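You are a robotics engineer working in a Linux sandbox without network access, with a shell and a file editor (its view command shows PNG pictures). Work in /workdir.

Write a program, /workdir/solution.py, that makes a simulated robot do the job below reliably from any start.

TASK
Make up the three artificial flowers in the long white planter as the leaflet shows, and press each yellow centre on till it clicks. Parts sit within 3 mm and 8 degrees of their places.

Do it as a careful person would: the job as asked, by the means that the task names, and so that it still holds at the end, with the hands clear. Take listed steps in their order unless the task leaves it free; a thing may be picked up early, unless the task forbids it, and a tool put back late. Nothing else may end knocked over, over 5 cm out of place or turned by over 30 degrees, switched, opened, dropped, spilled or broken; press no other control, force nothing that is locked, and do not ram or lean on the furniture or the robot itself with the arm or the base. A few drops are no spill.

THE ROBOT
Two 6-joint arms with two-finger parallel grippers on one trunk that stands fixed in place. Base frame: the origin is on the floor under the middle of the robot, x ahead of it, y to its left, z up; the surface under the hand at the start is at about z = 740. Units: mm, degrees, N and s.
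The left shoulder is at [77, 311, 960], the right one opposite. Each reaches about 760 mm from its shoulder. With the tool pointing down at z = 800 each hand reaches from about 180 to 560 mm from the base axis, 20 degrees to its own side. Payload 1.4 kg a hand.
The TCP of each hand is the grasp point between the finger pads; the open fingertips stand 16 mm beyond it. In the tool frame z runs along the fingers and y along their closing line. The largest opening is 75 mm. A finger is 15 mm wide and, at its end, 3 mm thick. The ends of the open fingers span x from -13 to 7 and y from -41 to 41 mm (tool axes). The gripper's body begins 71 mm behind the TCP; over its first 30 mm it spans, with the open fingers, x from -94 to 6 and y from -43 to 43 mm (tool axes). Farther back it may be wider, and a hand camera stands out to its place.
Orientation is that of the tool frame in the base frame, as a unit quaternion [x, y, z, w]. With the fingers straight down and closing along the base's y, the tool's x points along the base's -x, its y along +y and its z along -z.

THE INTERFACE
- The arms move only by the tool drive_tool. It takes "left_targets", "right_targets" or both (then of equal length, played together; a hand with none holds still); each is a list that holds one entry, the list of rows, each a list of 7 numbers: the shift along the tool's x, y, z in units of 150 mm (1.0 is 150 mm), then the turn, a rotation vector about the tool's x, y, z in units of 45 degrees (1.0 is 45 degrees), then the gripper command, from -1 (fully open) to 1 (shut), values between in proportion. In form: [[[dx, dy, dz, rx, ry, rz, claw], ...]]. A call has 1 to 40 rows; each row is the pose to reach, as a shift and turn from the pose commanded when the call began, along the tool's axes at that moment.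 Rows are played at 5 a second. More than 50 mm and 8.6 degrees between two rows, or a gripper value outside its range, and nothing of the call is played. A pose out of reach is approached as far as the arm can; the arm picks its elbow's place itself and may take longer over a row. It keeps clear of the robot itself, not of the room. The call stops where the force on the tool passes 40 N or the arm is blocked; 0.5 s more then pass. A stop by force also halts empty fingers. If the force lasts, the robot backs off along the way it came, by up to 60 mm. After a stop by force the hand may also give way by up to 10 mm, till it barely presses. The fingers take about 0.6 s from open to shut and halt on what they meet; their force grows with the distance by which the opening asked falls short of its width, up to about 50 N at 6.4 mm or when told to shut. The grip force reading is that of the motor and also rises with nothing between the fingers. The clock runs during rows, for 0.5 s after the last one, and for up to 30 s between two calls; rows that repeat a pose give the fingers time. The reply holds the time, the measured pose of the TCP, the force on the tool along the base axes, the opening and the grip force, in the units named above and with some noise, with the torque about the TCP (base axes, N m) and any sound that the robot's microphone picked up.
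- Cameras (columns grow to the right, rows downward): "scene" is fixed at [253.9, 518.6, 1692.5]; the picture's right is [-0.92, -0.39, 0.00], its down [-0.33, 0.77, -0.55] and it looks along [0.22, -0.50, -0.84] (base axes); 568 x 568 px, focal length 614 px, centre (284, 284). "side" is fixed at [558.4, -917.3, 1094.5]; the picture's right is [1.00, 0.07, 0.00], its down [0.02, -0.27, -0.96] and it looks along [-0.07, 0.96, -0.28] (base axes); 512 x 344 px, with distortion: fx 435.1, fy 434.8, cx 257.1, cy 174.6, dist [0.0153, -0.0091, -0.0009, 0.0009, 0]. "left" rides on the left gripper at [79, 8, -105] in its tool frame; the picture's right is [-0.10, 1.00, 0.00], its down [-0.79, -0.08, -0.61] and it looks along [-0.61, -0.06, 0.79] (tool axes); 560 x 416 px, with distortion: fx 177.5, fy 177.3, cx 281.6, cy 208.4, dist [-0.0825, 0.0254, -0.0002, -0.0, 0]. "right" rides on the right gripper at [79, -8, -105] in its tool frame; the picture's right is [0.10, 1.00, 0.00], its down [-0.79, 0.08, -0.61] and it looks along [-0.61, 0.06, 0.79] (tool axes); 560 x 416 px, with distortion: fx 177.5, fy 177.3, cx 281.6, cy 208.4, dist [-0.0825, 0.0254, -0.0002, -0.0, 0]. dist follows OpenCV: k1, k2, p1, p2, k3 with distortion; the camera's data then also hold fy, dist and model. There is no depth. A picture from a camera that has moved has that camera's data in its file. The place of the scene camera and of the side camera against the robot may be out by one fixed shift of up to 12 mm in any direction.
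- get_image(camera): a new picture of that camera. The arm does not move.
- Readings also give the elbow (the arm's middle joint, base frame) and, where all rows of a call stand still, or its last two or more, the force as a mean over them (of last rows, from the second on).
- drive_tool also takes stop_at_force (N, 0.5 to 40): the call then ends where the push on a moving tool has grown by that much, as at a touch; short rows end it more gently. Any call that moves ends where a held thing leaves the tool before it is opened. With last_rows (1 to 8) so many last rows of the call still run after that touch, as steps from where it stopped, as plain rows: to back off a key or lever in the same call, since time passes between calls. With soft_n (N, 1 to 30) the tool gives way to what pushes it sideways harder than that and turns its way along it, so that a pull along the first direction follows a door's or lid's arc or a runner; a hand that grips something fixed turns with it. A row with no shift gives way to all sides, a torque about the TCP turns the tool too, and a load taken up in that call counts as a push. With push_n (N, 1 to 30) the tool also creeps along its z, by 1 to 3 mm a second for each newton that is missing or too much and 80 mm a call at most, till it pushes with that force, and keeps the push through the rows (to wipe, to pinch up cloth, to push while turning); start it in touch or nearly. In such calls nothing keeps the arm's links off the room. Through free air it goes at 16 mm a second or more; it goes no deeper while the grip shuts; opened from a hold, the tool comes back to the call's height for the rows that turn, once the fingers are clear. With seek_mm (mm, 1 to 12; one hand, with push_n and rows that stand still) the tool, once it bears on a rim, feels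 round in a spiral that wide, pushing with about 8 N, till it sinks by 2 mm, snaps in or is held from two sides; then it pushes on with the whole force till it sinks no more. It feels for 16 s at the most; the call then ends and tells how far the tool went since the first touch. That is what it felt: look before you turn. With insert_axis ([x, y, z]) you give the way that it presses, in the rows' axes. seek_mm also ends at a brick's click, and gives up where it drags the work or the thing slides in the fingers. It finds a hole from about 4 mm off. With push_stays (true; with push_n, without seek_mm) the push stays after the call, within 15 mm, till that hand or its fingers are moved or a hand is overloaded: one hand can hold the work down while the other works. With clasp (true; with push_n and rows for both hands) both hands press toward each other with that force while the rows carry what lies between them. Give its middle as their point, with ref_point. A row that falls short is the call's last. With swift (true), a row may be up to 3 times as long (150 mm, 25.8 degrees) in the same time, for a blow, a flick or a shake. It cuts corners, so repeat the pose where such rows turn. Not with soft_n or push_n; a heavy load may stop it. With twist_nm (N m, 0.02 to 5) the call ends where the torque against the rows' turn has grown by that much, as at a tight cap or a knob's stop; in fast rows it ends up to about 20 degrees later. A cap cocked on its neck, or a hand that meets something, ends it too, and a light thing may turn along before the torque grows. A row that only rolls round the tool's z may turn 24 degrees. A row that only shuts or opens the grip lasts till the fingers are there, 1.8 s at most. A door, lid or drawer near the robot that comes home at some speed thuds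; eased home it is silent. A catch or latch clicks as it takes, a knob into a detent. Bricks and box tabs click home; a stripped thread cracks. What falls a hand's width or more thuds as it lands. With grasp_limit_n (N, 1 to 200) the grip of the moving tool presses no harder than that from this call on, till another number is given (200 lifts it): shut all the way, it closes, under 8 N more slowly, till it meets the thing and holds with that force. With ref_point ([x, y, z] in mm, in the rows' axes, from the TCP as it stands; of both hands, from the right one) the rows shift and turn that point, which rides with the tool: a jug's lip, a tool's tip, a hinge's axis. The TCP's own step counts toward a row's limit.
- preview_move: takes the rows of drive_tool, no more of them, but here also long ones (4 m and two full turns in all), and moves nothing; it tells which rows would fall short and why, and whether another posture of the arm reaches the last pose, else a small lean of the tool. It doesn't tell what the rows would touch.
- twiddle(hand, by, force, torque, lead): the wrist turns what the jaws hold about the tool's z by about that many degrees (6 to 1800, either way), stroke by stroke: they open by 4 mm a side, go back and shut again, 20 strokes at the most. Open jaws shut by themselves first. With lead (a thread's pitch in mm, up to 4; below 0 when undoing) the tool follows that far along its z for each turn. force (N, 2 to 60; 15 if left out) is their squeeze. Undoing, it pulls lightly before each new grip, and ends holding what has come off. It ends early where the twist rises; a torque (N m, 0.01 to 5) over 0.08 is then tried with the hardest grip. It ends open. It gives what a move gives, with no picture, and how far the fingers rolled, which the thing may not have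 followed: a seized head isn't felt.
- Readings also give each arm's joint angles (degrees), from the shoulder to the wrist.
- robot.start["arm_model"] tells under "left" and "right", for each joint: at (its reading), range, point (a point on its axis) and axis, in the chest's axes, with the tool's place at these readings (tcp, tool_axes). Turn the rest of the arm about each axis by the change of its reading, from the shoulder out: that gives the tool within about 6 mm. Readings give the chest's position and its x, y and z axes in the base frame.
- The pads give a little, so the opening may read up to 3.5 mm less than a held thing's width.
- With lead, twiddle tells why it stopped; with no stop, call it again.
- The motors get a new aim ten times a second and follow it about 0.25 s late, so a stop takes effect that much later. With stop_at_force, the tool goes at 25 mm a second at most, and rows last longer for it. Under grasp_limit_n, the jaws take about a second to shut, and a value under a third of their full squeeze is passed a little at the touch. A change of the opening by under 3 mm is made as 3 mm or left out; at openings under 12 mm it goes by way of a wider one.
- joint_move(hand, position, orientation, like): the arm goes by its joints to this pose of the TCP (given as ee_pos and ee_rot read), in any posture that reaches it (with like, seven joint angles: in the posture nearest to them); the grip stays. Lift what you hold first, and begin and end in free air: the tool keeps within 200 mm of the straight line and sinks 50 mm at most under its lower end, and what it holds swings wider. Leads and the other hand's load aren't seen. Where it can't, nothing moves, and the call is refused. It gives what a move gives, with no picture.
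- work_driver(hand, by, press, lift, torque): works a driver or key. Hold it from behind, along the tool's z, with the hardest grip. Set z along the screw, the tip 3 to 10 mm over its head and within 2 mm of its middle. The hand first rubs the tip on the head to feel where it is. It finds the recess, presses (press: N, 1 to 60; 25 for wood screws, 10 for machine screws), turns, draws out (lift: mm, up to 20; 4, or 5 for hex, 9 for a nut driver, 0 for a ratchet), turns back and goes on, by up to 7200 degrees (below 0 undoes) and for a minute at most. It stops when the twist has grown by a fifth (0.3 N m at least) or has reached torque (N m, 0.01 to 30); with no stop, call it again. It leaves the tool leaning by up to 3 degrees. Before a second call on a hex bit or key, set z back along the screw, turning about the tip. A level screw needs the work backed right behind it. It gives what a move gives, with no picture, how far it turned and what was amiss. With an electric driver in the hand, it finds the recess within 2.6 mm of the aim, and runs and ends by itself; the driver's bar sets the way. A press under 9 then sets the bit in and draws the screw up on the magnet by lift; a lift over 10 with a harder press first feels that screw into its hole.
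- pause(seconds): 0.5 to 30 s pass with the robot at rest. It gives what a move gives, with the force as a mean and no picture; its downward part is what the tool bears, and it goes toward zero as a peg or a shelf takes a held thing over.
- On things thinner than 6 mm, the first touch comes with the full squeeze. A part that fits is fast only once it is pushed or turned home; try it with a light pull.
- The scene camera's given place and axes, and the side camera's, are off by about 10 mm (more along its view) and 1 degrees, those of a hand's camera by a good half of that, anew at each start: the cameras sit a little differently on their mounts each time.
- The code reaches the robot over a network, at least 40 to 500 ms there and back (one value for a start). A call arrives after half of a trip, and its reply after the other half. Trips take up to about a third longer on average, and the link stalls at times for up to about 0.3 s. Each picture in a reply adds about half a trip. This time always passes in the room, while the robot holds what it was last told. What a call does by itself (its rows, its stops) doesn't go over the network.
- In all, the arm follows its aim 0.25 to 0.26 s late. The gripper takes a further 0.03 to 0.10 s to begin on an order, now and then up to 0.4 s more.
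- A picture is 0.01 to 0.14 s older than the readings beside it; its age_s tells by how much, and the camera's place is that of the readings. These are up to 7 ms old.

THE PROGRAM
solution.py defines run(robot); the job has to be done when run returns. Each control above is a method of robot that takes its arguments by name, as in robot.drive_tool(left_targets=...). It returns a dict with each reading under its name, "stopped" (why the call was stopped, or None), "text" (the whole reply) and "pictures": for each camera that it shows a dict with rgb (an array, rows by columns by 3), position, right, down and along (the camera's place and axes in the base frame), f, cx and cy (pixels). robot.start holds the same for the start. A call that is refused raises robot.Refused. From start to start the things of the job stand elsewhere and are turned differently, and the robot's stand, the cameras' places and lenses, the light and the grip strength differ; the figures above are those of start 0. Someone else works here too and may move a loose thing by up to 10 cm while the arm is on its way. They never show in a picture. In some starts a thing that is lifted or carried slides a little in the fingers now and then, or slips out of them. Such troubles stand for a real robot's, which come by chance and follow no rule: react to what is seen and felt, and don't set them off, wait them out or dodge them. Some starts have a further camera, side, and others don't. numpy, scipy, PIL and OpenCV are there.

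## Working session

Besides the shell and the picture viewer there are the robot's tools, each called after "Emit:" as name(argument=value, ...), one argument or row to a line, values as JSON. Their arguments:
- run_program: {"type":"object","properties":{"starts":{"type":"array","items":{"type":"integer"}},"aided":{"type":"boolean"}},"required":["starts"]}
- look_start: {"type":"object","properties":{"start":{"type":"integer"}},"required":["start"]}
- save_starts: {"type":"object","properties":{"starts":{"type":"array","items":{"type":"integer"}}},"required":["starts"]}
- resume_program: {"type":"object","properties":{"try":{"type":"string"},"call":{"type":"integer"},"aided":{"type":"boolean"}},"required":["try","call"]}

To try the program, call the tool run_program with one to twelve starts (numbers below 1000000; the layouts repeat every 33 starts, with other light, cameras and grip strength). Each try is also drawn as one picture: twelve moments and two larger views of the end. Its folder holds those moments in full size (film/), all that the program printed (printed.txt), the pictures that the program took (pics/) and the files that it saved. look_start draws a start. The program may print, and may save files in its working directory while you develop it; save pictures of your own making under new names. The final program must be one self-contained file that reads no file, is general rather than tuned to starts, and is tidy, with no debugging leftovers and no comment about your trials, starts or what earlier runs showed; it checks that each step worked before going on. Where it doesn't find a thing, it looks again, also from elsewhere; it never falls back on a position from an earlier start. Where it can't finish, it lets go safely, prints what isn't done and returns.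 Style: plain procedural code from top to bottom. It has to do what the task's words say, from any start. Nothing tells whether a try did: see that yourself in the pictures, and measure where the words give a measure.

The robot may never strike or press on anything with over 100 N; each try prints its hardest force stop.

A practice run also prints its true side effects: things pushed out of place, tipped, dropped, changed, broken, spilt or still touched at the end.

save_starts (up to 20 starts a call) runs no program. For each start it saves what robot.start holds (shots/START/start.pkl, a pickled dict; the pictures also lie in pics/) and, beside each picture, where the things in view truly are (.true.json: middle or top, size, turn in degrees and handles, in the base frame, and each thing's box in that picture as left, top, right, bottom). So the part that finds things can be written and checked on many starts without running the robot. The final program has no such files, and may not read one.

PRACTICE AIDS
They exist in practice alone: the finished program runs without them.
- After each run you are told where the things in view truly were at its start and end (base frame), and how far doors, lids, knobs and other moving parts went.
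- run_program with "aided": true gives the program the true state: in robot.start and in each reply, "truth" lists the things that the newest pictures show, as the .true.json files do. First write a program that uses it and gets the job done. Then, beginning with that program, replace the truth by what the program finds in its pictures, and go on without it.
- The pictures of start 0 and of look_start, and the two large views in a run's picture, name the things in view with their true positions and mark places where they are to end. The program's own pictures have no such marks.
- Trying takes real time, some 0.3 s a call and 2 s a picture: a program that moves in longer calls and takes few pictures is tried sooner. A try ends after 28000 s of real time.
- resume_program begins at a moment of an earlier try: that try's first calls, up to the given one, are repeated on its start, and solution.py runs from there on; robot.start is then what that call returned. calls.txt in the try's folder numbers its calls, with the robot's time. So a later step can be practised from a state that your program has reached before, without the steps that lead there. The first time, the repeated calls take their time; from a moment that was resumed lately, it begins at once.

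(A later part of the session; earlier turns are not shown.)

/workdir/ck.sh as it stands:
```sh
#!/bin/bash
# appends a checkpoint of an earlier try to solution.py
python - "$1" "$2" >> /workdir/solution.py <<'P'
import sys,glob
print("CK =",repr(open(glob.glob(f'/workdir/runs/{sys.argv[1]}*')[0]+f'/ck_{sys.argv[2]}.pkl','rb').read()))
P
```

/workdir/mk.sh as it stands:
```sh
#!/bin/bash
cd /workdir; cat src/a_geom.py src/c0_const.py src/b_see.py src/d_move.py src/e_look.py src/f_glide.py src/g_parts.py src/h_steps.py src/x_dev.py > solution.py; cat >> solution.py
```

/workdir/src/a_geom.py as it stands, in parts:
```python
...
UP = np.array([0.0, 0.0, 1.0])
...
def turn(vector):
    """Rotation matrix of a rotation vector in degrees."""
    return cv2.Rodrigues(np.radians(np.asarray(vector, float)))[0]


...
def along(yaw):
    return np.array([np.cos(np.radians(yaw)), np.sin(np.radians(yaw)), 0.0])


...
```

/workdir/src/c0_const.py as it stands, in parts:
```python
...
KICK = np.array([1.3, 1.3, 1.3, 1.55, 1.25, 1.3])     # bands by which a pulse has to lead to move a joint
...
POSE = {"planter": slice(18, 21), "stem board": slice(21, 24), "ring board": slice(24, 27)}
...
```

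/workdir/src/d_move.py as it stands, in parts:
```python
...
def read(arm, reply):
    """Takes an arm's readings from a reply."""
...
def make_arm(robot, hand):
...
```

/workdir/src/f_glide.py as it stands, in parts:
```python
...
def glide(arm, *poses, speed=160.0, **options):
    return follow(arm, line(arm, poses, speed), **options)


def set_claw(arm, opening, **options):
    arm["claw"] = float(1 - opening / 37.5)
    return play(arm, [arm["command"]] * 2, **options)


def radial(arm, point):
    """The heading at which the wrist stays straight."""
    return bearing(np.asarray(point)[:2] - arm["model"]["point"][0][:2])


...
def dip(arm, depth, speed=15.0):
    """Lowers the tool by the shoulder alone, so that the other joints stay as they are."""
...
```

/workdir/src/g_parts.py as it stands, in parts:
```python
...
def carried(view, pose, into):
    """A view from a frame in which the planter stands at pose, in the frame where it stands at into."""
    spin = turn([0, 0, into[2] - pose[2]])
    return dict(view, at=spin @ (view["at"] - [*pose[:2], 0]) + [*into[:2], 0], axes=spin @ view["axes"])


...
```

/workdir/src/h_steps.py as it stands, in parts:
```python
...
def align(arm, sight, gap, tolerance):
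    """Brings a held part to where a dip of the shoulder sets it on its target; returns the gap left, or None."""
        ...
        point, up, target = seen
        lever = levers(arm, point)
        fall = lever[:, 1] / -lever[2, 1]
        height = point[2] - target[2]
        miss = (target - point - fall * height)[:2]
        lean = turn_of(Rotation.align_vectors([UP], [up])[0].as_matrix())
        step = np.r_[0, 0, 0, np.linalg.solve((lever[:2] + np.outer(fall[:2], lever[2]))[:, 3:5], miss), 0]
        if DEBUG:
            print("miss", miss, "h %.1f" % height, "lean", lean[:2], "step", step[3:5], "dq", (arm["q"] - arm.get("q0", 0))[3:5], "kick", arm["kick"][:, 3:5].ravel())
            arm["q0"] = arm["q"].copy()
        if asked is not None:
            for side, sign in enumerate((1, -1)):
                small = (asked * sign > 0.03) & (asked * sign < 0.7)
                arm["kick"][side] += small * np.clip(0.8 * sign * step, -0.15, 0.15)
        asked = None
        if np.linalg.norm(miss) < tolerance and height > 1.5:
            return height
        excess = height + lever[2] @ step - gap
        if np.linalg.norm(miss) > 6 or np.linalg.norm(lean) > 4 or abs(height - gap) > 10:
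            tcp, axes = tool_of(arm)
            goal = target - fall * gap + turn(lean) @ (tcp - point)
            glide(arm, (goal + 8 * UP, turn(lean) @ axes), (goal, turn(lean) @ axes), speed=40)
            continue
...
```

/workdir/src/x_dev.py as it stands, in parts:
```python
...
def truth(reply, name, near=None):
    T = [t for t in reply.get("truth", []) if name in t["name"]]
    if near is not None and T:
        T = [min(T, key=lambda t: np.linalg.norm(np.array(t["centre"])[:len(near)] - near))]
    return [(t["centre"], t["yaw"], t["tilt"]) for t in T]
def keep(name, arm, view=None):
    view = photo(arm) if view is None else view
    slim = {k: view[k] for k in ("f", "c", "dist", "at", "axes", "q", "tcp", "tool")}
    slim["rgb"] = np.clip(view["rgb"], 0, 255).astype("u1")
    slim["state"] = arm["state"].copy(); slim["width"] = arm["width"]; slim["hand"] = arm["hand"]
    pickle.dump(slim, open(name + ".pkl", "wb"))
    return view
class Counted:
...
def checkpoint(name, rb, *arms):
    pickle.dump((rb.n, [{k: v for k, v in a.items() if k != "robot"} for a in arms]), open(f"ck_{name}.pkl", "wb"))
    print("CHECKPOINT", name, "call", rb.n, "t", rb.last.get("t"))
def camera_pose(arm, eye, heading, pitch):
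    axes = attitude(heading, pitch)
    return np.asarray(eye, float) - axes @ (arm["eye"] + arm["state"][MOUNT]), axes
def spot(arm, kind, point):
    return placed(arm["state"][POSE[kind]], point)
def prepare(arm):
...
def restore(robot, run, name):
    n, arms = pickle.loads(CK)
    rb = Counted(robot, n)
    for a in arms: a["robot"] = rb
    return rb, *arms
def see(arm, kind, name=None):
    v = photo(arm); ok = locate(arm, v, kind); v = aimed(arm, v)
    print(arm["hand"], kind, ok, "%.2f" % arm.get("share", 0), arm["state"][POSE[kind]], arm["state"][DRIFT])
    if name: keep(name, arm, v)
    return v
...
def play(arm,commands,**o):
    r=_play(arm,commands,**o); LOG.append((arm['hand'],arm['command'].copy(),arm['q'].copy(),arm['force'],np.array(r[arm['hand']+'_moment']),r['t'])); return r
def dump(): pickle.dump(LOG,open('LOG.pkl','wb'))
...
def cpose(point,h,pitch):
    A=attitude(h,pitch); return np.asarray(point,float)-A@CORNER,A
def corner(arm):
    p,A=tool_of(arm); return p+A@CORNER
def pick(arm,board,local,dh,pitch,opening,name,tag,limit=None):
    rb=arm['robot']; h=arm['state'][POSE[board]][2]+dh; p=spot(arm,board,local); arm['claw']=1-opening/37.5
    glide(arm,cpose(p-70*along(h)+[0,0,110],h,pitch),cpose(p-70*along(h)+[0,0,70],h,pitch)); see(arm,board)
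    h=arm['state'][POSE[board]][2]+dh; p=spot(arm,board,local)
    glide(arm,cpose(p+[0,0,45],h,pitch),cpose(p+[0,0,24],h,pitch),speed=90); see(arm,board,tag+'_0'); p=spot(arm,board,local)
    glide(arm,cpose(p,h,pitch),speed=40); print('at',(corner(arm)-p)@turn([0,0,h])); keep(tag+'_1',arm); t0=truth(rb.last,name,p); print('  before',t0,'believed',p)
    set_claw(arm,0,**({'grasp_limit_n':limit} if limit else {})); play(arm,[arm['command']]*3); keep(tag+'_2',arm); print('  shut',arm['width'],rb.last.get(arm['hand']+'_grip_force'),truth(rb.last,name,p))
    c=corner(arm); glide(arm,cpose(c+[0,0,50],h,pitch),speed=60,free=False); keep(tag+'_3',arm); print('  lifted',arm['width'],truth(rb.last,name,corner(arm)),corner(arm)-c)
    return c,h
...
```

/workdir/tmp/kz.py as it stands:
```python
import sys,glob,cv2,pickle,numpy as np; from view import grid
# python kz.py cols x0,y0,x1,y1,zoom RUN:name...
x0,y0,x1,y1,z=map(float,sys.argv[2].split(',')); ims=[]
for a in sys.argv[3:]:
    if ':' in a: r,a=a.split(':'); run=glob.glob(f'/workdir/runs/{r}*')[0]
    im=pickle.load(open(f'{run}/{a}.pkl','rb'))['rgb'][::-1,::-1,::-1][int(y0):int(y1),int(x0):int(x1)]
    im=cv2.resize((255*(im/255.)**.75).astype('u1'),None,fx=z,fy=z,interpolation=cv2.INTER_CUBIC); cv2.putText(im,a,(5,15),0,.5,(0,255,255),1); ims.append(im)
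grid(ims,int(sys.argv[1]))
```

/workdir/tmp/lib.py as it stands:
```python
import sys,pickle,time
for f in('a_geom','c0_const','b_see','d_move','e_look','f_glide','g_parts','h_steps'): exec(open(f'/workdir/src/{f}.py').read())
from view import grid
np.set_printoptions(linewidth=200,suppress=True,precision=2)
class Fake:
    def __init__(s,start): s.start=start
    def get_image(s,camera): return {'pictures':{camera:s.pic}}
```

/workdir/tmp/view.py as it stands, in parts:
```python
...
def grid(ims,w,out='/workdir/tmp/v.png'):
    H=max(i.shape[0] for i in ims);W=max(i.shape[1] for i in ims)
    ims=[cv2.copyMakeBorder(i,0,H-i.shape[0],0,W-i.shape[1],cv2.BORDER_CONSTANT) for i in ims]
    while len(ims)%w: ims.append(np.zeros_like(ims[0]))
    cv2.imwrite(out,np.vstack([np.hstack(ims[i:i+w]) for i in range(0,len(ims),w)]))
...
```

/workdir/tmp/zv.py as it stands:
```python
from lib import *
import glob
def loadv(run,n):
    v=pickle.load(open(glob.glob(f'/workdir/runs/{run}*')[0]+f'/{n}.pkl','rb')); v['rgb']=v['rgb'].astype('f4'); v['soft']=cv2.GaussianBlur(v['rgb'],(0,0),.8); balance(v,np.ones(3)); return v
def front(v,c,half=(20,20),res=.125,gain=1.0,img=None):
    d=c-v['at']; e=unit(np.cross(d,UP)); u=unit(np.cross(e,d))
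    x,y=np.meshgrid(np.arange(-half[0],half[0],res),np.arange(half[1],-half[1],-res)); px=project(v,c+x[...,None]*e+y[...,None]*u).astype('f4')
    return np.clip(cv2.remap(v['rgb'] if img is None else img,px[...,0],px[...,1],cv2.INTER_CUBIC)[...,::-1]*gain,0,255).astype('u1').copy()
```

```bash
cd /workdir; python - <<'E'
p='src/x_dev.py'; s=open(p).read()
a=s.index('def pick(')
s=s[:a]+'''def pick(arm,board,local,h,pitch,opening,name,limit):
    rb=arm['robot']; p=spot(arm,board,local); arm['claw']=1-opening/37.5
    glide(arm,cpose(p-70*along(h)+[0,0,150],h,pitch),cpose(p-70*along(h)+[0,0,70],h,pitch)); see(arm,board)
    p=spot(arm,board,local)+along(h)
    glide(arm,cpose(p+[0,0,45],h,pitch),cpose(p+[0,0,24],h,pitch),speed=90); keep(arm['tag']+'_p0',arm)
    glide(arm,cpose(p,h,pitch),speed=40); print('at',(corner(arm)-p)@turn([0,0,h])); keep(arm['tag']+'_p1',arm); print('  before',truth(rb.last,name,p))
    set_claw(arm,0,grasp_limit_n=limit); play(arm,[arm['command']]*3)
    c=corner(arm); glide(arm,cpose(c+[0,0,25],h,pitch),speed=50,free=False); keep(arm['tag']+'_p2',arm); print('  lifted',arm['width'],truth(rb.last,name,corner(arm)),corner(arm)-c)
    return c
TOP=[904.5,924.5,904.5]
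def thread(W,H,k,name,c,hp,h,pitch,below,half,depth,opening):
    rb=W['robot']; tag=W['tag']; local=[70*(1-k),0,TOP[k]]; p=spot(W,'planter',local)
    glide(W,cpose(np.r_[c[:2],900],hp,pitch),cpose(p-60*along(h)+[0,0,60],h,pitch)); see(W,'planter'); p=spot(W,'planter',local)
    yaw=H['state'][POSE['planter']][2]; t=spot(H,'planter',local); H['claw']=.9
    if H['hand']=='right': glide(H,camera_pose(H,t-190*along(yaw+150)+[0,0,(925-t[2])*.5],yaw+115,75))
    else: glide(H,camera_pose(H,t-165*along(yaw+30)+[0,0,125],yaw+65,50))
    glide(W,cpose(p+[0,0,below+24],h,pitch),cpose(p+[0,0,below+12],h,pitch),speed=70)
    def sight():
        keep(tag+'_w',H); keep(tag+'_a',W); q=corner(W)
        P=truth(rb.last,name,q)[0]; S=truth(rb.last,'stem',np.r_[q[:2],840])[0]; print('   ',P,S,q,end=' ')
        d=np.array(S[0])+[0,0,75.5]-np.array(P[0])+[0,0,half]; q=q-[0,0,below]
        return q,UP,q+d
    gap=align(W,sight,9,.6); print('gap',gap)
    if gap is None: gap=9
    for d in depth:
        q=corner(W); r=dip(W,d+gap); gap=0; keep(tag+f'_d{d}',H); keep(tag+f'_e{d}',W)
        print('dip',d,corner(W)-q,truth(rb.last,name,corner(W)),truth(rb.last,'stem',np.r_[q[:2],840]),truth(rb.last,'planter'),W['force'],r['text'][-60:].replace('\\n',' '))
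    set_claw(W,opening); q=corner(W); glide(W,cpose(q+[0,0,15]-20*along(h),h,pitch),cpose(q+[0,0,50]-70*along(h),h,pitch),speed=90)
    keep(tag+'_x',W); keep(tag+'_y',H); print('end',truth(rb.last,name,q),truth(rb.last,'stem',np.r_[q[:2],840]),truth(rb.last,'planter'))
    glide(W,cpose(np.r_[(q-90*along(h))[:2],970],h,pitch))
'''
open(p,'w').write(s)
p='src/h_steps.py'; s=open(p).read()
s=s.replace('''print("miss", miss, "h %.1f" % height, "lean", lean[:2], "step", step[3:5], "dq", (arm["q"] - arm.get("q0", 0))[3:5], "kick", arm["kick"][:, 3:5].ravel())
            arm["q0"] = arm["q"].copy()''','''print("miss", miss, "h %.1f" % height, "lean", lean[:2])''')
open(p,'w').write(s)
E
./mk.sh <<'E'
def run(robot):
    import sys; sys.stdout=open('out.txt','w',buffering=1); np.set_printoptions(precision=1)
    rb,L,R=restore(robot,0,0)
    py=lambda a:a['state'][POSE['planter']][2]
    for k,leaf,off,pitch in((0,90,-20,55),(1,35,0,50),(2,90,0,45)):
        L['tag']=f'C{k}'; print('=====',L['tag']); hp=L['state'][POSE['stem board']][2]+off
        c=pick(L,'stem board',[-10,70*(k-1),768],hp,pitch,30,'collar',15)
        thread(L,R,k,'collar',c,hp,py(L)+leaf+off,pitch,6,10,(20,18,30),30)
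    checkpoint('c',rb,L,R)
    glide(R,cpose([420,-300,960],0,45))
    for name,x,ys,op,half in(('large',42.5,(70,-70,0),66,8.5),('small',-42.5,(-70,70,0),54,9.5)):
        for k,y in zip((2,1,0),ys):
            R['tag']=f'{name[0].upper()}{k}'; print('=====',R['tag']); hp=R['state'][POSE['ring board']][2]
            c=pick(R,'ring board',[x,y,753],hp,45,op,name,10)
            thread(R,L,k,name,c,hp,radial(R,spot(R,'planter',[70*(1-k),0,0])),45,5,half,(12,10) if name=='large' else (12,5),op)
    checkpoint('r',rb,L,R)
    glide(R,cpose([420,-300,960],0,45))
    for k in range(3):
        L['tag']=f'Y{k}'; print('=====',L['tag']); hp=L['state'][POSE['stem board']][2]
        c=pick(L,'stem board',[-78,70*(k-1),770],hp,55,30,'centre',200)
        thread(L,R,k,'centre',c,hp,radial(L,spot(L,'planter',[70*(1-k),0,0])),55,8,8.5,(12,11,13),30)
    dump()
E
./ck.sh 017_start31 s2; grep CHECK runs/017_start31/out.txt
```

```text
CHECKPOINT s0 call 41 t 53.5
CHECKPOINT s1 call 72 t 92.2
CHECKPOINT s2 call 100 t 129.4
```

Emit:
resume_program(
  try="017_start31",
  call=100,
  aided=true,
)

```text
start 31: the program ran to its end; ended at 756 s after 540 calls; force stops 0; side effects: none; picture: runs/019_start31/film.png
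truly, at the start (base frame, mm): flower planter middle [555.0, -40.0, 770.0], turned -110.0 degrees; flower stem middle [620.0, 396.0, 819.0], turned 97.0 degrees; leaf collar middle [551.0, 387.0, 772.0], turned 7.0 degrees; large petal ring middle [562.0, -325.0, 756.0], turned 96.0 degrees; small petal ring middle [485.0, -404.0, 757.0], turned 96.0 degrees; flower stem middle [629.0, 326.0, 819.0], turned 97.0 degrees; leaf collar middle [559.0, 318.0, 772.0], turned 7.0 degrees; large petal ring middle [569.0, -394.0, 756.0], turned 96.0 degrees; small petal ring middle [470.0, -265.0, 757.0], turned 96.0 degrees; flower stem middle [637.0, 257.0, 819.0], turned 97.0 degrees; leaf collar middle [568.0, 248.0, 772.0], turned 7.0 degrees; large petal ring middle [554.0, -255.0, 756.0], turned 96.0 degrees; small petal ring middle [477.0, -335.0, 757.0], turned 96.0 degrees; flower centre middle [483.0, 379.0, 770.0], turned 97.0 degrees; flower centre middle [492.0, 310.0, 770.0], turned 97.0 degrees; flower centre middle [500.0, 240.0, 770.0], turned 97.0 degrees
truly, at the end (base frame, mm): flower planter middle [555.0, -40.0, 770.0], turned -110.0 degrees; flower stem middle [578.0, 24.0, 830.0], turned 59.0 degrees; leaf collar middle [579.0, 24.0, 839.0], turned -20.0 degrees; large petal ring middle [530.0, -105.0, 887.0], turned 118.0 degrees; small petal ring middle [561.0, 12.0, 903.0], turned 121.0 degrees; flower stem middle [555.0, -40.0, 849.0], turned 67.0 degrees; leaf collar middle [555.0, -40.0, 859.0], turned -32.0 degrees; large petal ring middle [554.0, -39.0, 907.0], turned 145.0 degrees; small petal ring middle [555.0, -39.0, 918.0], turned 118.0 degrees; flower stem middle [530.0, -105.0, 829.0], turned 63.0 degrees; leaf collar middle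 [530.0, -105.0, 839.0], turned -18.0 degrees; large petal ring middle [578.0, 24.0, 888.0], turned 122.0 degrees; small petal ring middle [530.0, -105.0, 897.0], turned 113.0 degrees; flower centre middle [590.0, 21.0, 896.0], turned 54.0 degrees; flower centre middle [559.0, -33.0, 927.0], turned 51.0 degrees; flower centre middle [530.0, -105.0, 907.0], turned 50.0 degrees
```

```bash
cd /workdir; sed 's/\.0\([],]\)/\1/g; s/[][()]//g; s/  */ /g' runs/019_start31/out.txt | grep -v "True" | awk '/miss/{n++; last=$0; next} {if(n){print n, last; n=0}; print}' | cut -c1-210
```

```text
===== C0
at -0.9 0.5 -0.8
 before 568, 248, 772, 7, 0
 lifted 12.1 568, 248, 799, 9, 1 0.9 -0.1 27.3
2  530, -105, 919, -18, 2 530, -105, 829, 63, 0 550.2 -111. 918.6 miss 0.3 -0.2 h 4.5 lean 0. 0.
gap 4.5
dip 20 -1.5 1. -20.8 528, -104, 898, -18, 4 530, -105, 830, 63, 0 555, -40, 770, -110, 0 -1.6 1.2 0. st axes: 1, 0, 0, 0, 1, 0, 0, 0, 1
dip 18 0.1 -0.2 -9.6 528, -104, 889, -18, 4 530, -105, 829, 64, 1 555, -40, 770, -110, 0 -1.6 1.8 0.8 st axes: 1, 0, 0, 0, 1, 0, 0, 0, 1
dip 30 4.3 -3.5 -0.9 532, -107, 885, -18, 4 531, -106, 830, 64, 0 555, -40, 770, -110, 0 -6.1 6. 2.3 : 1, 0, 0.0001, 0, 1, 0, -0.0001, 0, 1
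end 530, -105, 839, -18, 0 530, -105, 829, 64, 0 555, -40, 770, -110, 0
===== C1
at -1.8 -0.8 -1.8
 before 559, 317, 772, 7, 0
 lifted 12.9 563, 317, 803, 7, 1 3.2 -0.2 31.1
MISS 3.508397370343759 577.7 -46. 969.4
MISS 6.084683960718747 577.7 -46. 969.4
MISS 8.88859748523569 577.7 -46. 969.4
MISS 11.92097445215871 577.7 -46. 969.4
MISS 9.877051679862648 577.7 -46. 957.4
MISS 8.676928001077922 577.7 -46. 957.4
MISS 8.245419208562287 577.7 -46. 957.4
2  551, -37, 926, -74, 2 554, -39, 850, 63, 1 579.6 -47.9 936.6 miss 2.6 -1.8 h -9.5 lean 0. 0.
MISS 4.670376732266065 580.4 -42.1 978. 
MISS 7.454016006876495 580.4 -42.1 978. 
MISS 10.260395707643564 580.4 -42.1 978. 
MISS 7.746093893632914 580.4 -42.1 970. 
3  551, -38, 928, -74, 2 554, -39, 850, 63, 1 575. -47.2 930.2 miss 2.6 -0.8 h -7.5 lean 0. 0.
MISS 1.5357538966380482 576.3 -40.6 969.7
MISS 4.946675309037701 576.3 -40.6 969.7
MISS 7.48923991350203 576.3 -40.6 969.7
MISS 10.053564565216416 576.3 -40.6 969.7
MISS 7.590285082873123 576.3 -40.6 961.7
7  555, -40, 941, -74, 1 555, -40, 849, 63, 0 578.8 -48.1 942.8 miss 0.2 -0.1 h 6.5 lean 0. 0.
gap 6.5
dip 20 -2.6 1.7 -30.3 553, -39, 913, -74, 3 555, -40, 849, 63, 0 555, -40, 770, -110, 0 -5.2 3.1 -1.1 st axes: 1, 0, 0, 0, 1, 0, 0, 0, 1
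dip 18 4.6 -2.1 -3.1 557, -41, 909, -74, 2 557, -41, 849, 63, 3 555, -40, 770, -110, 0 -1.2 0.4 1.9 st axes: 1, 0, 0, 0, 1, 0, 0, 0, 1
dip 30 -2. -0.5 -25.1 553, -40, 880, -74, 5 553, -40, 850, 63, 1 555, -40, 770, -110, 0 1.3 -1.8 0.9 st axes: 1, 0, 0, 0, 1, 0, 0, 0, 1
end 554, -40, 859, -34, 0 555, -40, 849, 67, 0 555, -40, 770, -110, 0
===== C2
at 0.9 0. 0.2
 before 551, 386, 772, 7, 0
 lifted 12.9 555, 389, 802, 8, 1 4.1 0.2 30.6
4  579, 26, 922, -19, 1 579, 26, 829, 60, 0 606.2 18.6 920.6 miss 0.5 -0.3 h 7.5 lean 0. 0.
gap 7.5
dip 20 -1.7 1.1 -23. 578, 27, 899, -19, 2 579, 26, 829, 60, 0 555, -40, 770, -110, 0 0. -0.1 0.5 st axes: 1, 0, 0, 0, 1, 0, 0, 0, 1
dip 18 -0.9 -0.2 -10.6 577, 27, 889, -19, 3 579, 26, 829, 60, 0 555, -40, 770, -110, 0 0.2 0.9 1.8 st axes: 1, 0, 0, 0, 1, 0, 0, 0, 1
dip 30 -0.2 0.1 -23.9 577, 27, 865, -19, 4 578, 26, 830, 60, 1 555, -40, 770, -110, 0 1.3 -1. 1. st axes: 1, 0, 0, 0, 1, 0, 0, 0, 1
end 580, 25, 839, -19, 0 579, 25, 829, 60, 0 555, -40, 770, -110, 0
CHECKPOINT c call 239 t 295.0
===== L2
at -2.4 -0.5 -1. 
 before 554, -255, 756, 96, 0
 lifted 54.6 559, -256, 784, 99, 0 3.3 -0.4 27.5
MISS 3.934585210065992 668.7 70.4 1018.9
MISS 17.20976741052787 668.7 70.4 1018.9
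MISS 25.390437502775832 668.7 70.4 1018.9
MISS 28.406524164166896 668.7 70.4 1018.9
4  580, 26, 917, 123, 1 580, 26, 830, 60, 1 580.7 27.4 919.3 miss 0.2 0.1 h 3.0 lean 0. 0.
gap 3.0
dip 12 -1. -0.1 -11. 579, 26, 906, 123, 1 579, 25, 829, 60, 0 555, -40, 770, -110, 0 0.7 -0.1 0.7 st axes: 1, 0, 0, 0, 1, 0, 0, 0, 1
dip 10 -0.5 -0.1 -6.2 579, 25, 900, 123, 2 579, 25, 829, 60, 0 555, -40, 770, -110, 0 -2.2 -1. 0. st axes: 1, 0, 0, 0, 1, 0, 0, 0, 1
end 578, 26, 887, 124, 0 579, 25, 829, 60, 0 555, -40, 770, -110, 0
===== L1
at -1.3 0.8 -0.8
 before 569, -395, 756, 96, 0
 lifted 55.0 573, -397, 782, 98, 0 1.5 -0.9 25.7
MISS 10.069550450347412 643.2 5.2 1038.9
MISS 21.14166101061335 643.2 5.2 1038.9
MISS 27.586895353765833 643.2 5.2 1038.9
MISS 31.569682655257672 643.2 5.2 1038.9
MISS 33.0383994821812 643.2 5.2 1038.9
3  555, -40, 936, 119, 2 555, -40, 849, 67, 0 554.1 -39.3 938.2 miss 0.1 0.1 h 3.0 lean 0. 0.
gap 3.0
dip 12 -1.1 0.2 -14.5 554, -40, 921, 119, 3 555, -40, 850, 67, 0 555, -40, 770, -110, 0 4.3 2. 1.4 st axes: 1, 0, 0, 0, 1, 0, 0, 0, 1
dip 10 -0.5 -0.1 -8. 554, -40, 913, 119, 4 554, -40, 850, 67, 1 555, -40, 770, -110, 0 -3. -1.8 -0.6 st axes: 1, 0, 0, 0, 1, 0, 0, 0, 1
end 554, -39, 907, 119, 1 555, -40, 849, 67, 0 555, -40, 770, -110, 0
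===== L0
at -0.1 0.4 0.7
 before 562, -326, 756, 96, 0
 lifted 54.2 566, -329, 781, 99, 1 1.7 -0.7 24.8
MISS 9.261556235050136 617.8 -60.1 1018.9
MISS 18.976206309117458 617.8 -60.1 1018.9
MISS 24.657113225205208 617.8 -60.1 1018.9
MISS 28.17725128669571 617.8 -60.1 1018.9
MISS 29.47756974490971 617.8 -60.1 1018.9
5  530, -105, 918, 116, 3 530, -105, 829, 64, 0 530.4 -102.6 919.8 miss 0.4 0.2 h 5.0 lean 0. 0.
gap 5.0
dip 12 -1.4 -0.8 -16.2 529, -105, 902, 116, 5 530, -106, 830, 64, 0 555, -40, 770, -110, 0 -3.5 -1.6 -1.4 st axes: 1, 0, 0, 0, 1, 0, 0, 0, 1
dip 10 -1.3 0.2 -10.7 527, -106, 891, 116, 6 529, -106, 830, 63, 1 555, -40, 770, -110, 0 1. -0.4 -0.5 st axes: 1, 0, 0, 0, 1, 0, 0, 0, 1
end 530, -105, 887, 116, 0 531, -105, 829, 63, 0 555, -40, 770, -110, 0
===== S2
at -1.6 -0.1 -0.7
 before 486, -407, 757, 96, 0
 lifted 41.0 488, -407, 783, 96, 0 1.4 -0.3 26.3
MISS 3.8311782778713273 668.7 70.4 1018.9
MISS 8.305005544770054 668.7 70.4 1018.9
MISS 13.888382720583314 668.7 70.4 1018.9
MISS 20.52717787358387 668.7 70.4 1018.9
MISS 24.61075058852589 668.7 70.4 1018.9
MISS 27.20345400791803 668.7 70.4 1018.9
MISS 28.172039360370736 668.7 70.4 1018.9
14  576, 24, 910, 118, 4 578, 25, 830, 60, 1 575.4 23.1 915.4 miss 1.6 0.8 h -5.0 lean 0. 0.
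gap None
dip 12 2.1 1.6 -7. 580, 27, 914, 118, 4 580, 27, 829, 59, 1 555, -40, 770, -110, 0 -7.2 -5.3 0.2 st axes: 1, 0, 0, 0, 1, 0, 0, 0, 1
dip 5 -0.1 0.1 0.3 579, 27, 914, 118, 5 580, 26, 829, 60, 1 555, -40, 770, -110, 0 -10.7 -7.2 -2.2 st axes: 1, 0, 0, 0, 1, 0, 0, 0, 1
end 566, 17, 900, 119, 29 578, 25, 829, 60, 0 555, -40, 770, -110, 0
===== S1
at -4.8 -0.2 -2.6
 before 473, -267, 757, 95, 0
 lifted 41.3 470, -269, 784, 95, 1 -2.3 -0.8 27. 
MISS 9.657512372044808 643.2 5.2 1038.9
MISS 20.71438934999574 643.2 5.2 1038.9
MISS 27.17325484845861 643.2 5.2 1038.9
MISS 31.17085949828469 643.2 5.2 1038.9
MISS 32.645636957628426 643.2 5.2 1038.9
6  555, -40, 937, 116, 2 555, -40, 849, 68, 0 548.5 -38.6 935. miss 0.1 0.1 h 3.0 lean 0. 0.
gap 3.0
dip 12 -1. -0.4 -14.3 554, -40, 923, 116, 3 555, -40, 849, 68, 0 555, -40, 770, -110, 0 1.6 0.3 0.6 st axes: 1, 0, 0, 0, 1, 0, 0, 0, 1
dip 5 1.3 0.6 -0.3 555, -40, 923, 116, 3 555, -40, 849, 68, 0 555, -40, 770, -110, 0 1.9 0.6 1.8 st axes: 1, 0, 0, 0, 1, 0, 0, 0, 1
end 551, -44, 917, 118, 3 553, -42, 850, 67, 2 555, -40, 770, -110, 0
===== S0
at -7.1 -3.3 -3.3
 before 477, -337, 757, 96, 0
 lifted 41.3 479, -346, 790, 96, 2 2.4 -5. 32.8
MISS 7.772458313698565 617.8 -60.1 1018.9
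MISS 17.344504903494112 617.8 -60.1 1018.9
MISS 22.96316220049414 617.8 -60.1 1018.9
MISS 26.44903580643573 617.8 -60.1 1018.9
MISS 27.737543341561906 617.8 -60.1 1018.9
3  532, -106, 925, 113, 2 531, -106, 829, 63, 0 524.9 -108.1 922.7 miss -0.1 0.4 h 11.0 lean 0. 0.
gap 11.0
dip 12 -1.9 -0.5 -21.5 530, -107, 903, 113, 4 530, -106, 829, 63, 0 555, -40, 770, -110, 0 3.7 0.5 1. st axes: 1, 0, 0, 0, 1, 0, 0, 0, 1
dip 5 1.4 0.8 -0.5 532, -106, 903, 113, 3 531, -106, 829, 63, 0 555, -40, 770, -110, 0 -2.3 -0.7 0.6 st axes: 1, 0, 0, 0, 1, 0, 0, 0, 1
end 530, -106, 897, 115, 0 530, -105, 829, 63, 0 555, -40, 770, -110, 0
CHECKPOINT r call 509 t 607.3
===== Y0
at -0.3 -0.6 -0. 
 before 500, 240, 770, 97, 0
 lifted 10.9 503, 239, 799, 97, 1 3.3 -0.9 28.5
7  530, -105, 921, 51, 2 530, -105, 829, 63, 0 552.9 -112.1 926.5 miss 0.4 -0.3 h 8.0 lean 0. 0.
gap 8.0
dip 12 -0.4 0.9 -14.1 530, -105, 907, 51, 3 530, -105, 829, 63, 0 555, -40, 770, -110, 0 -1.3 0.5 0. st axes: 1, 0, 0, 0, 1, 0, 0, 0, 1
dip 11 0.2 0. -0.2 530, -105, 907, 51, 3 530, -105, 829, 63, 0 555, -40, 770, -110, 0 -0.9 0.6 0.3 st axes: 1, 0, 0, 0, 1, 0, 0, 0, 1
dip 13 0.3 -0.5 -0.2 530, -105, 907, 51, 3 530, -105, 829, 63, 0 555, -40, 770, -110, 0 -4.4 3.7 0.2 st axes: 1, 0, 0, 0, 1, 0, 0, 0, 1
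end 530, -105, 907, 50, 0 530, -105, 829, 63, 0 555, -40, 770, -110, 0
===== Y1
at -1.3 -0.5 -0.7
 before 492, 310, 770, 97, 0
 lifted 10.9 493, 309, 798, 97, 2 0.5 0. 27.2
6  553, -42, 939, 56, 2 553, -42, 850, 67, 2 575.2 -49. 941.7 miss 0.2 -0.1 h 5.0 lean 0. 0.
gap 5.0
dip 12 1. -0.8 -5.6 554, -43, 934, 56, 2 554, -43, 849, 67, 2 555, -40, 770, -110, 0 -5.5 3.8 -0.4 st axes: 1, 0, 0, 0, 1, 0, 0, 0, 1
dip 11 0.4 -0.3 -0. 555, -43, 934, 56, 2 554, -43, 849, 67, 2 555, -40, 770, -110, 0 -1.8 1.9 0.5 st axes: 1, 0, 0, 0, 1, 0, 0, 0, 1
dip 13 1.3 -0.3 -0.2 556, -44, 933, 56, 2 554, -43, 849, 67, 3 555, -40, 770, -110, 0 -2.8 1.7 0.9 st axes: 1, 0, 0, 0, 1, 0, 0, 0, 1
end 559, -33, 927, 50, 60 555, -40, 849, 67, 0 555, -40, 770, -110, 0
===== Y2
at -1.2 0.3 -1.2
 before 483, 379, 770, 97, 0
 lifted 10.5 489, 381, 801, 97, 1 5.3 0.9 31.4
2  579, 25, 925, 63, 1 578, 25, 829, 60, 0 604.2 19.2 926.6 miss -0.3 -0.4 h 12.0 lean 0. 0.
gap 12.0
dip 12 4.5 -2.2 -4.8 584, 22, 921, 63, 0 580, 25, 829, 59, 1 555, -40, 770, -110, 0 -2.3 1. 0.8 st axes: 1, 0, 0, 0, 1, 0, 0, 0, 1
dip 11 -1.5 0.7 -7.2 582, 23, 914, 63, 1 578, 25, 830, 59, 1 555, -40, 770, -110, 0 -0.8 -0.2 0.1 st axes: 1, 0, 0, 0, 1, 0, 0, 0, 1
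dip 13 -0. -0.7 -0.8 583, 23, 913, 63, 1 579, 25, 829, 59, 1 555, -40, 770, -110, 0 -1.8 -0.3 0.5 st axes: 1, 0, 0, 0, 1, 0, 0, 0, 1
end 590, 21, 896, 54, 51 578, 24, 830, 59, 1 555, -40, 770, -110, 0
```

```bash
cd /workdir/tmp; python kz.py 3 0,0,560,416,1.1 019_start31:C0_w C1_w C2_w C0_a C1_a C2_a C1_d30 C1_y C1_x
```

```text
(no output)
```

View /workdir/tmp/v.png

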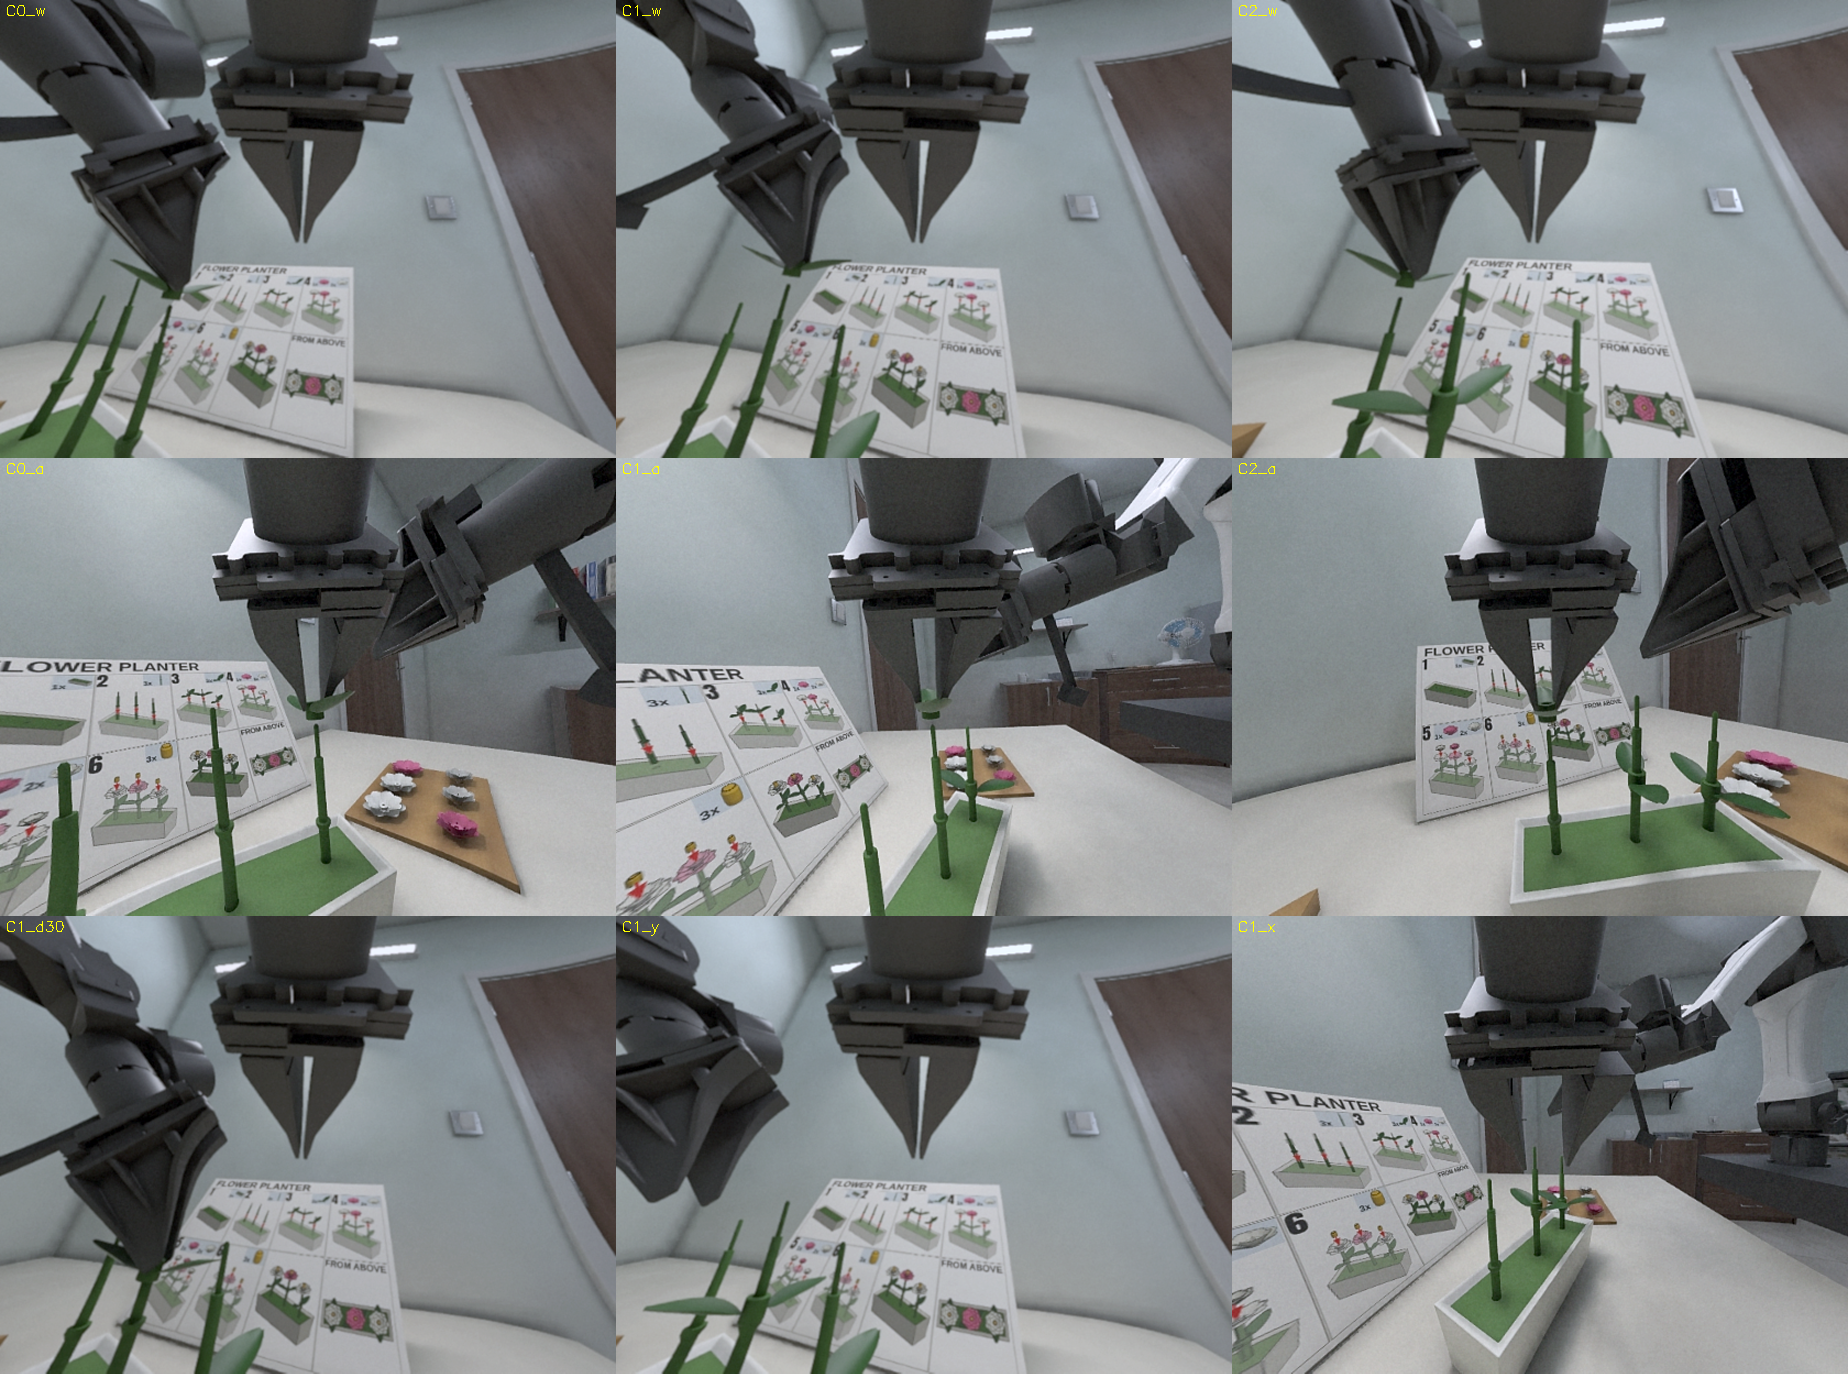

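```bash
cd /workdir/tmp; cat > fz.py <<'E'
from zv import *
import sys
# python fz.py cols half res RUN:name[@ownname]...  zoom on the worker's fingertip corner
CORNER=np.array([6.,0,16]); ims=[]; half=float(sys.argv[2]); res=float(sys.argv[3])
for a in sys.argv[4:]:
    if ':' in a: run,a=a.split(':')
    n,_,o=a.partition('@'); v=loadv(run,n); w=loadv(run,o) if o else v
    if o: v=carried(v,v['state'][18:21],w['state'][18:21])
    im=front(v,w['tcp']+w['tool']@CORNER-[0,0,half*.25],(half,half),res); im=(255*(im/255.)**.7).astype('u1'); cv2.putText(im,n,(5,15),0,.5,(0,255,255),1); ims.append(im)
grid(ims,int(sys.argv[1]))
E
python fz.py 5 45 .25 019_start31:L2_w@L2_a L1_w@L1_a L0_w@L0_a S1_w@S1_a S0_w@S0_a L2_a L1_a L0_a S1_a S0_a Y0_w@Y0_a Y1_w@Y1_a Y2_w@Y2_a Y0_d13@Y0_e13 C2_w@C2_a Y0_a Y1_a Y2_a Y0_e13 C2_a
```

```text
(no output)
```

View /workdir/tmp/v.png

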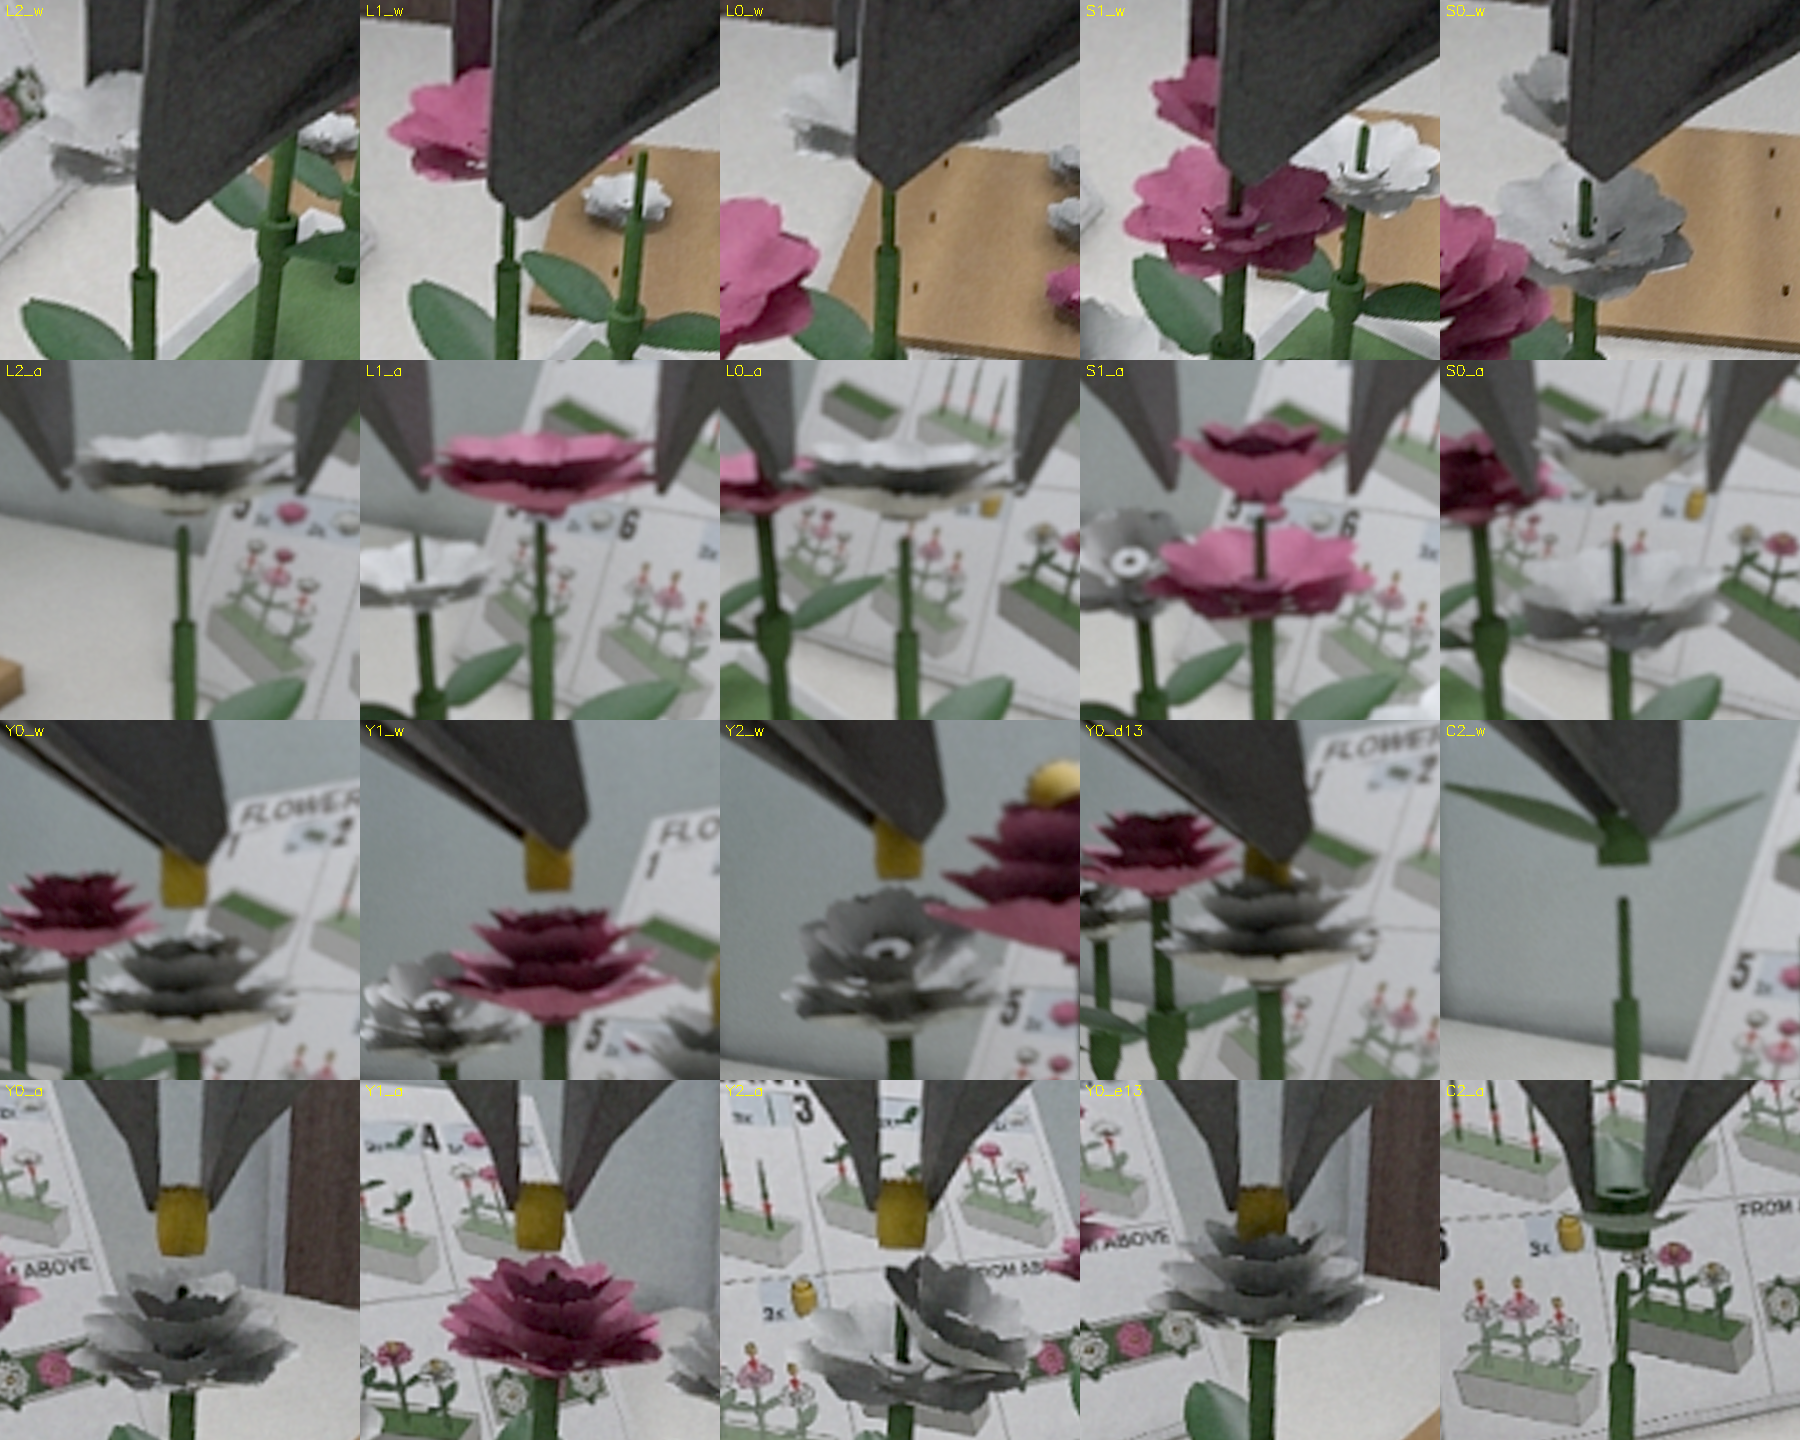

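```bash
cd /workdir; python - <<'E'
p='src/h_steps.py'; s=open(p).read()
s=s.replace('''                arm["kick"][side] += small * np.clip(0.8 * sign * step, -0.15, 0.15)
''','''                arm["kick"][side] += small * np.clip(0.6 * sign * step, -0.1, 0.1)
            arm["kick"] = np.clip(arm["kick"], KICK - 0.3, KICK + 0.3)
''')
open(p,'w').write(s)
E
./mk.sh <<'E'
def run(robot):
    import sys; sys.stdout=open('out.txt','w',buffering=1); np.set_printoptions(precision=1)
    rb=Counted(robot); L,R=make_arm(rb,'left'),make_arm(rb,'right')
    prepare(R); prepare(L); glide(L,cpose([450,150,950],-30,50)); see(L,'planter')
    for name,x,y,op,k in(('large',42.5,70,66,0),('small',-42.5,-70,54,2)):
        tag=R['tag']=name[0].upper(); hp=R['state'][POSE['ring board']][2]; pitch=50
        c=pick(R,'ring board',[x,y,756],hp,pitch,op,name,15); local=[70*(1-k),0,912]; p=spot(R,'planter',local); h=radial(R,p)
        glide(R,cpose(np.r_[c[:2],900],hp,pitch),cpose(p-60*along(h)+[0,0,60],h,pitch)); see(R,'planter'); p=spot(R,'planter',local)
        yaw=L['state'][POSE['planter']][2]; t=spot(L,'planter',local); L['claw']=.9
        glide(L,camera_pose(L,t-175*along(yaw+32)+[0,0,5],yaw+70,72)); keep(tag+'_bg',L)
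        glide(R,cpose(p+[0,0,20],h,pitch),cpose(p+[0,0,8],h,pitch),speed=70); keep(tag+'_a',R); keep(tag+'_w0',L); print(truth(rb.last,name,corner(R)),corner(R))
        glide(L,camera_pose(L,t-175*along(yaw+32)+[0,0,-35],yaw+75,85)); keep(tag+'_w1',L)
        glide(L,camera_pose(L,t-165*along(yaw+32)+[0,0,-70],yaw+80,90)); keep(tag+'_w2',L)
        glide(L,cpose([450,150,950],-30,50))
        glide(R,cpose(np.r_[c[:2],900],hp,pitch),cpose(c+[0,0,10],hp,pitch)); set_claw(R,op); glide(R,cpose(c+[0,0,100],hp,pitch))
E
```

```text
(no output)
```

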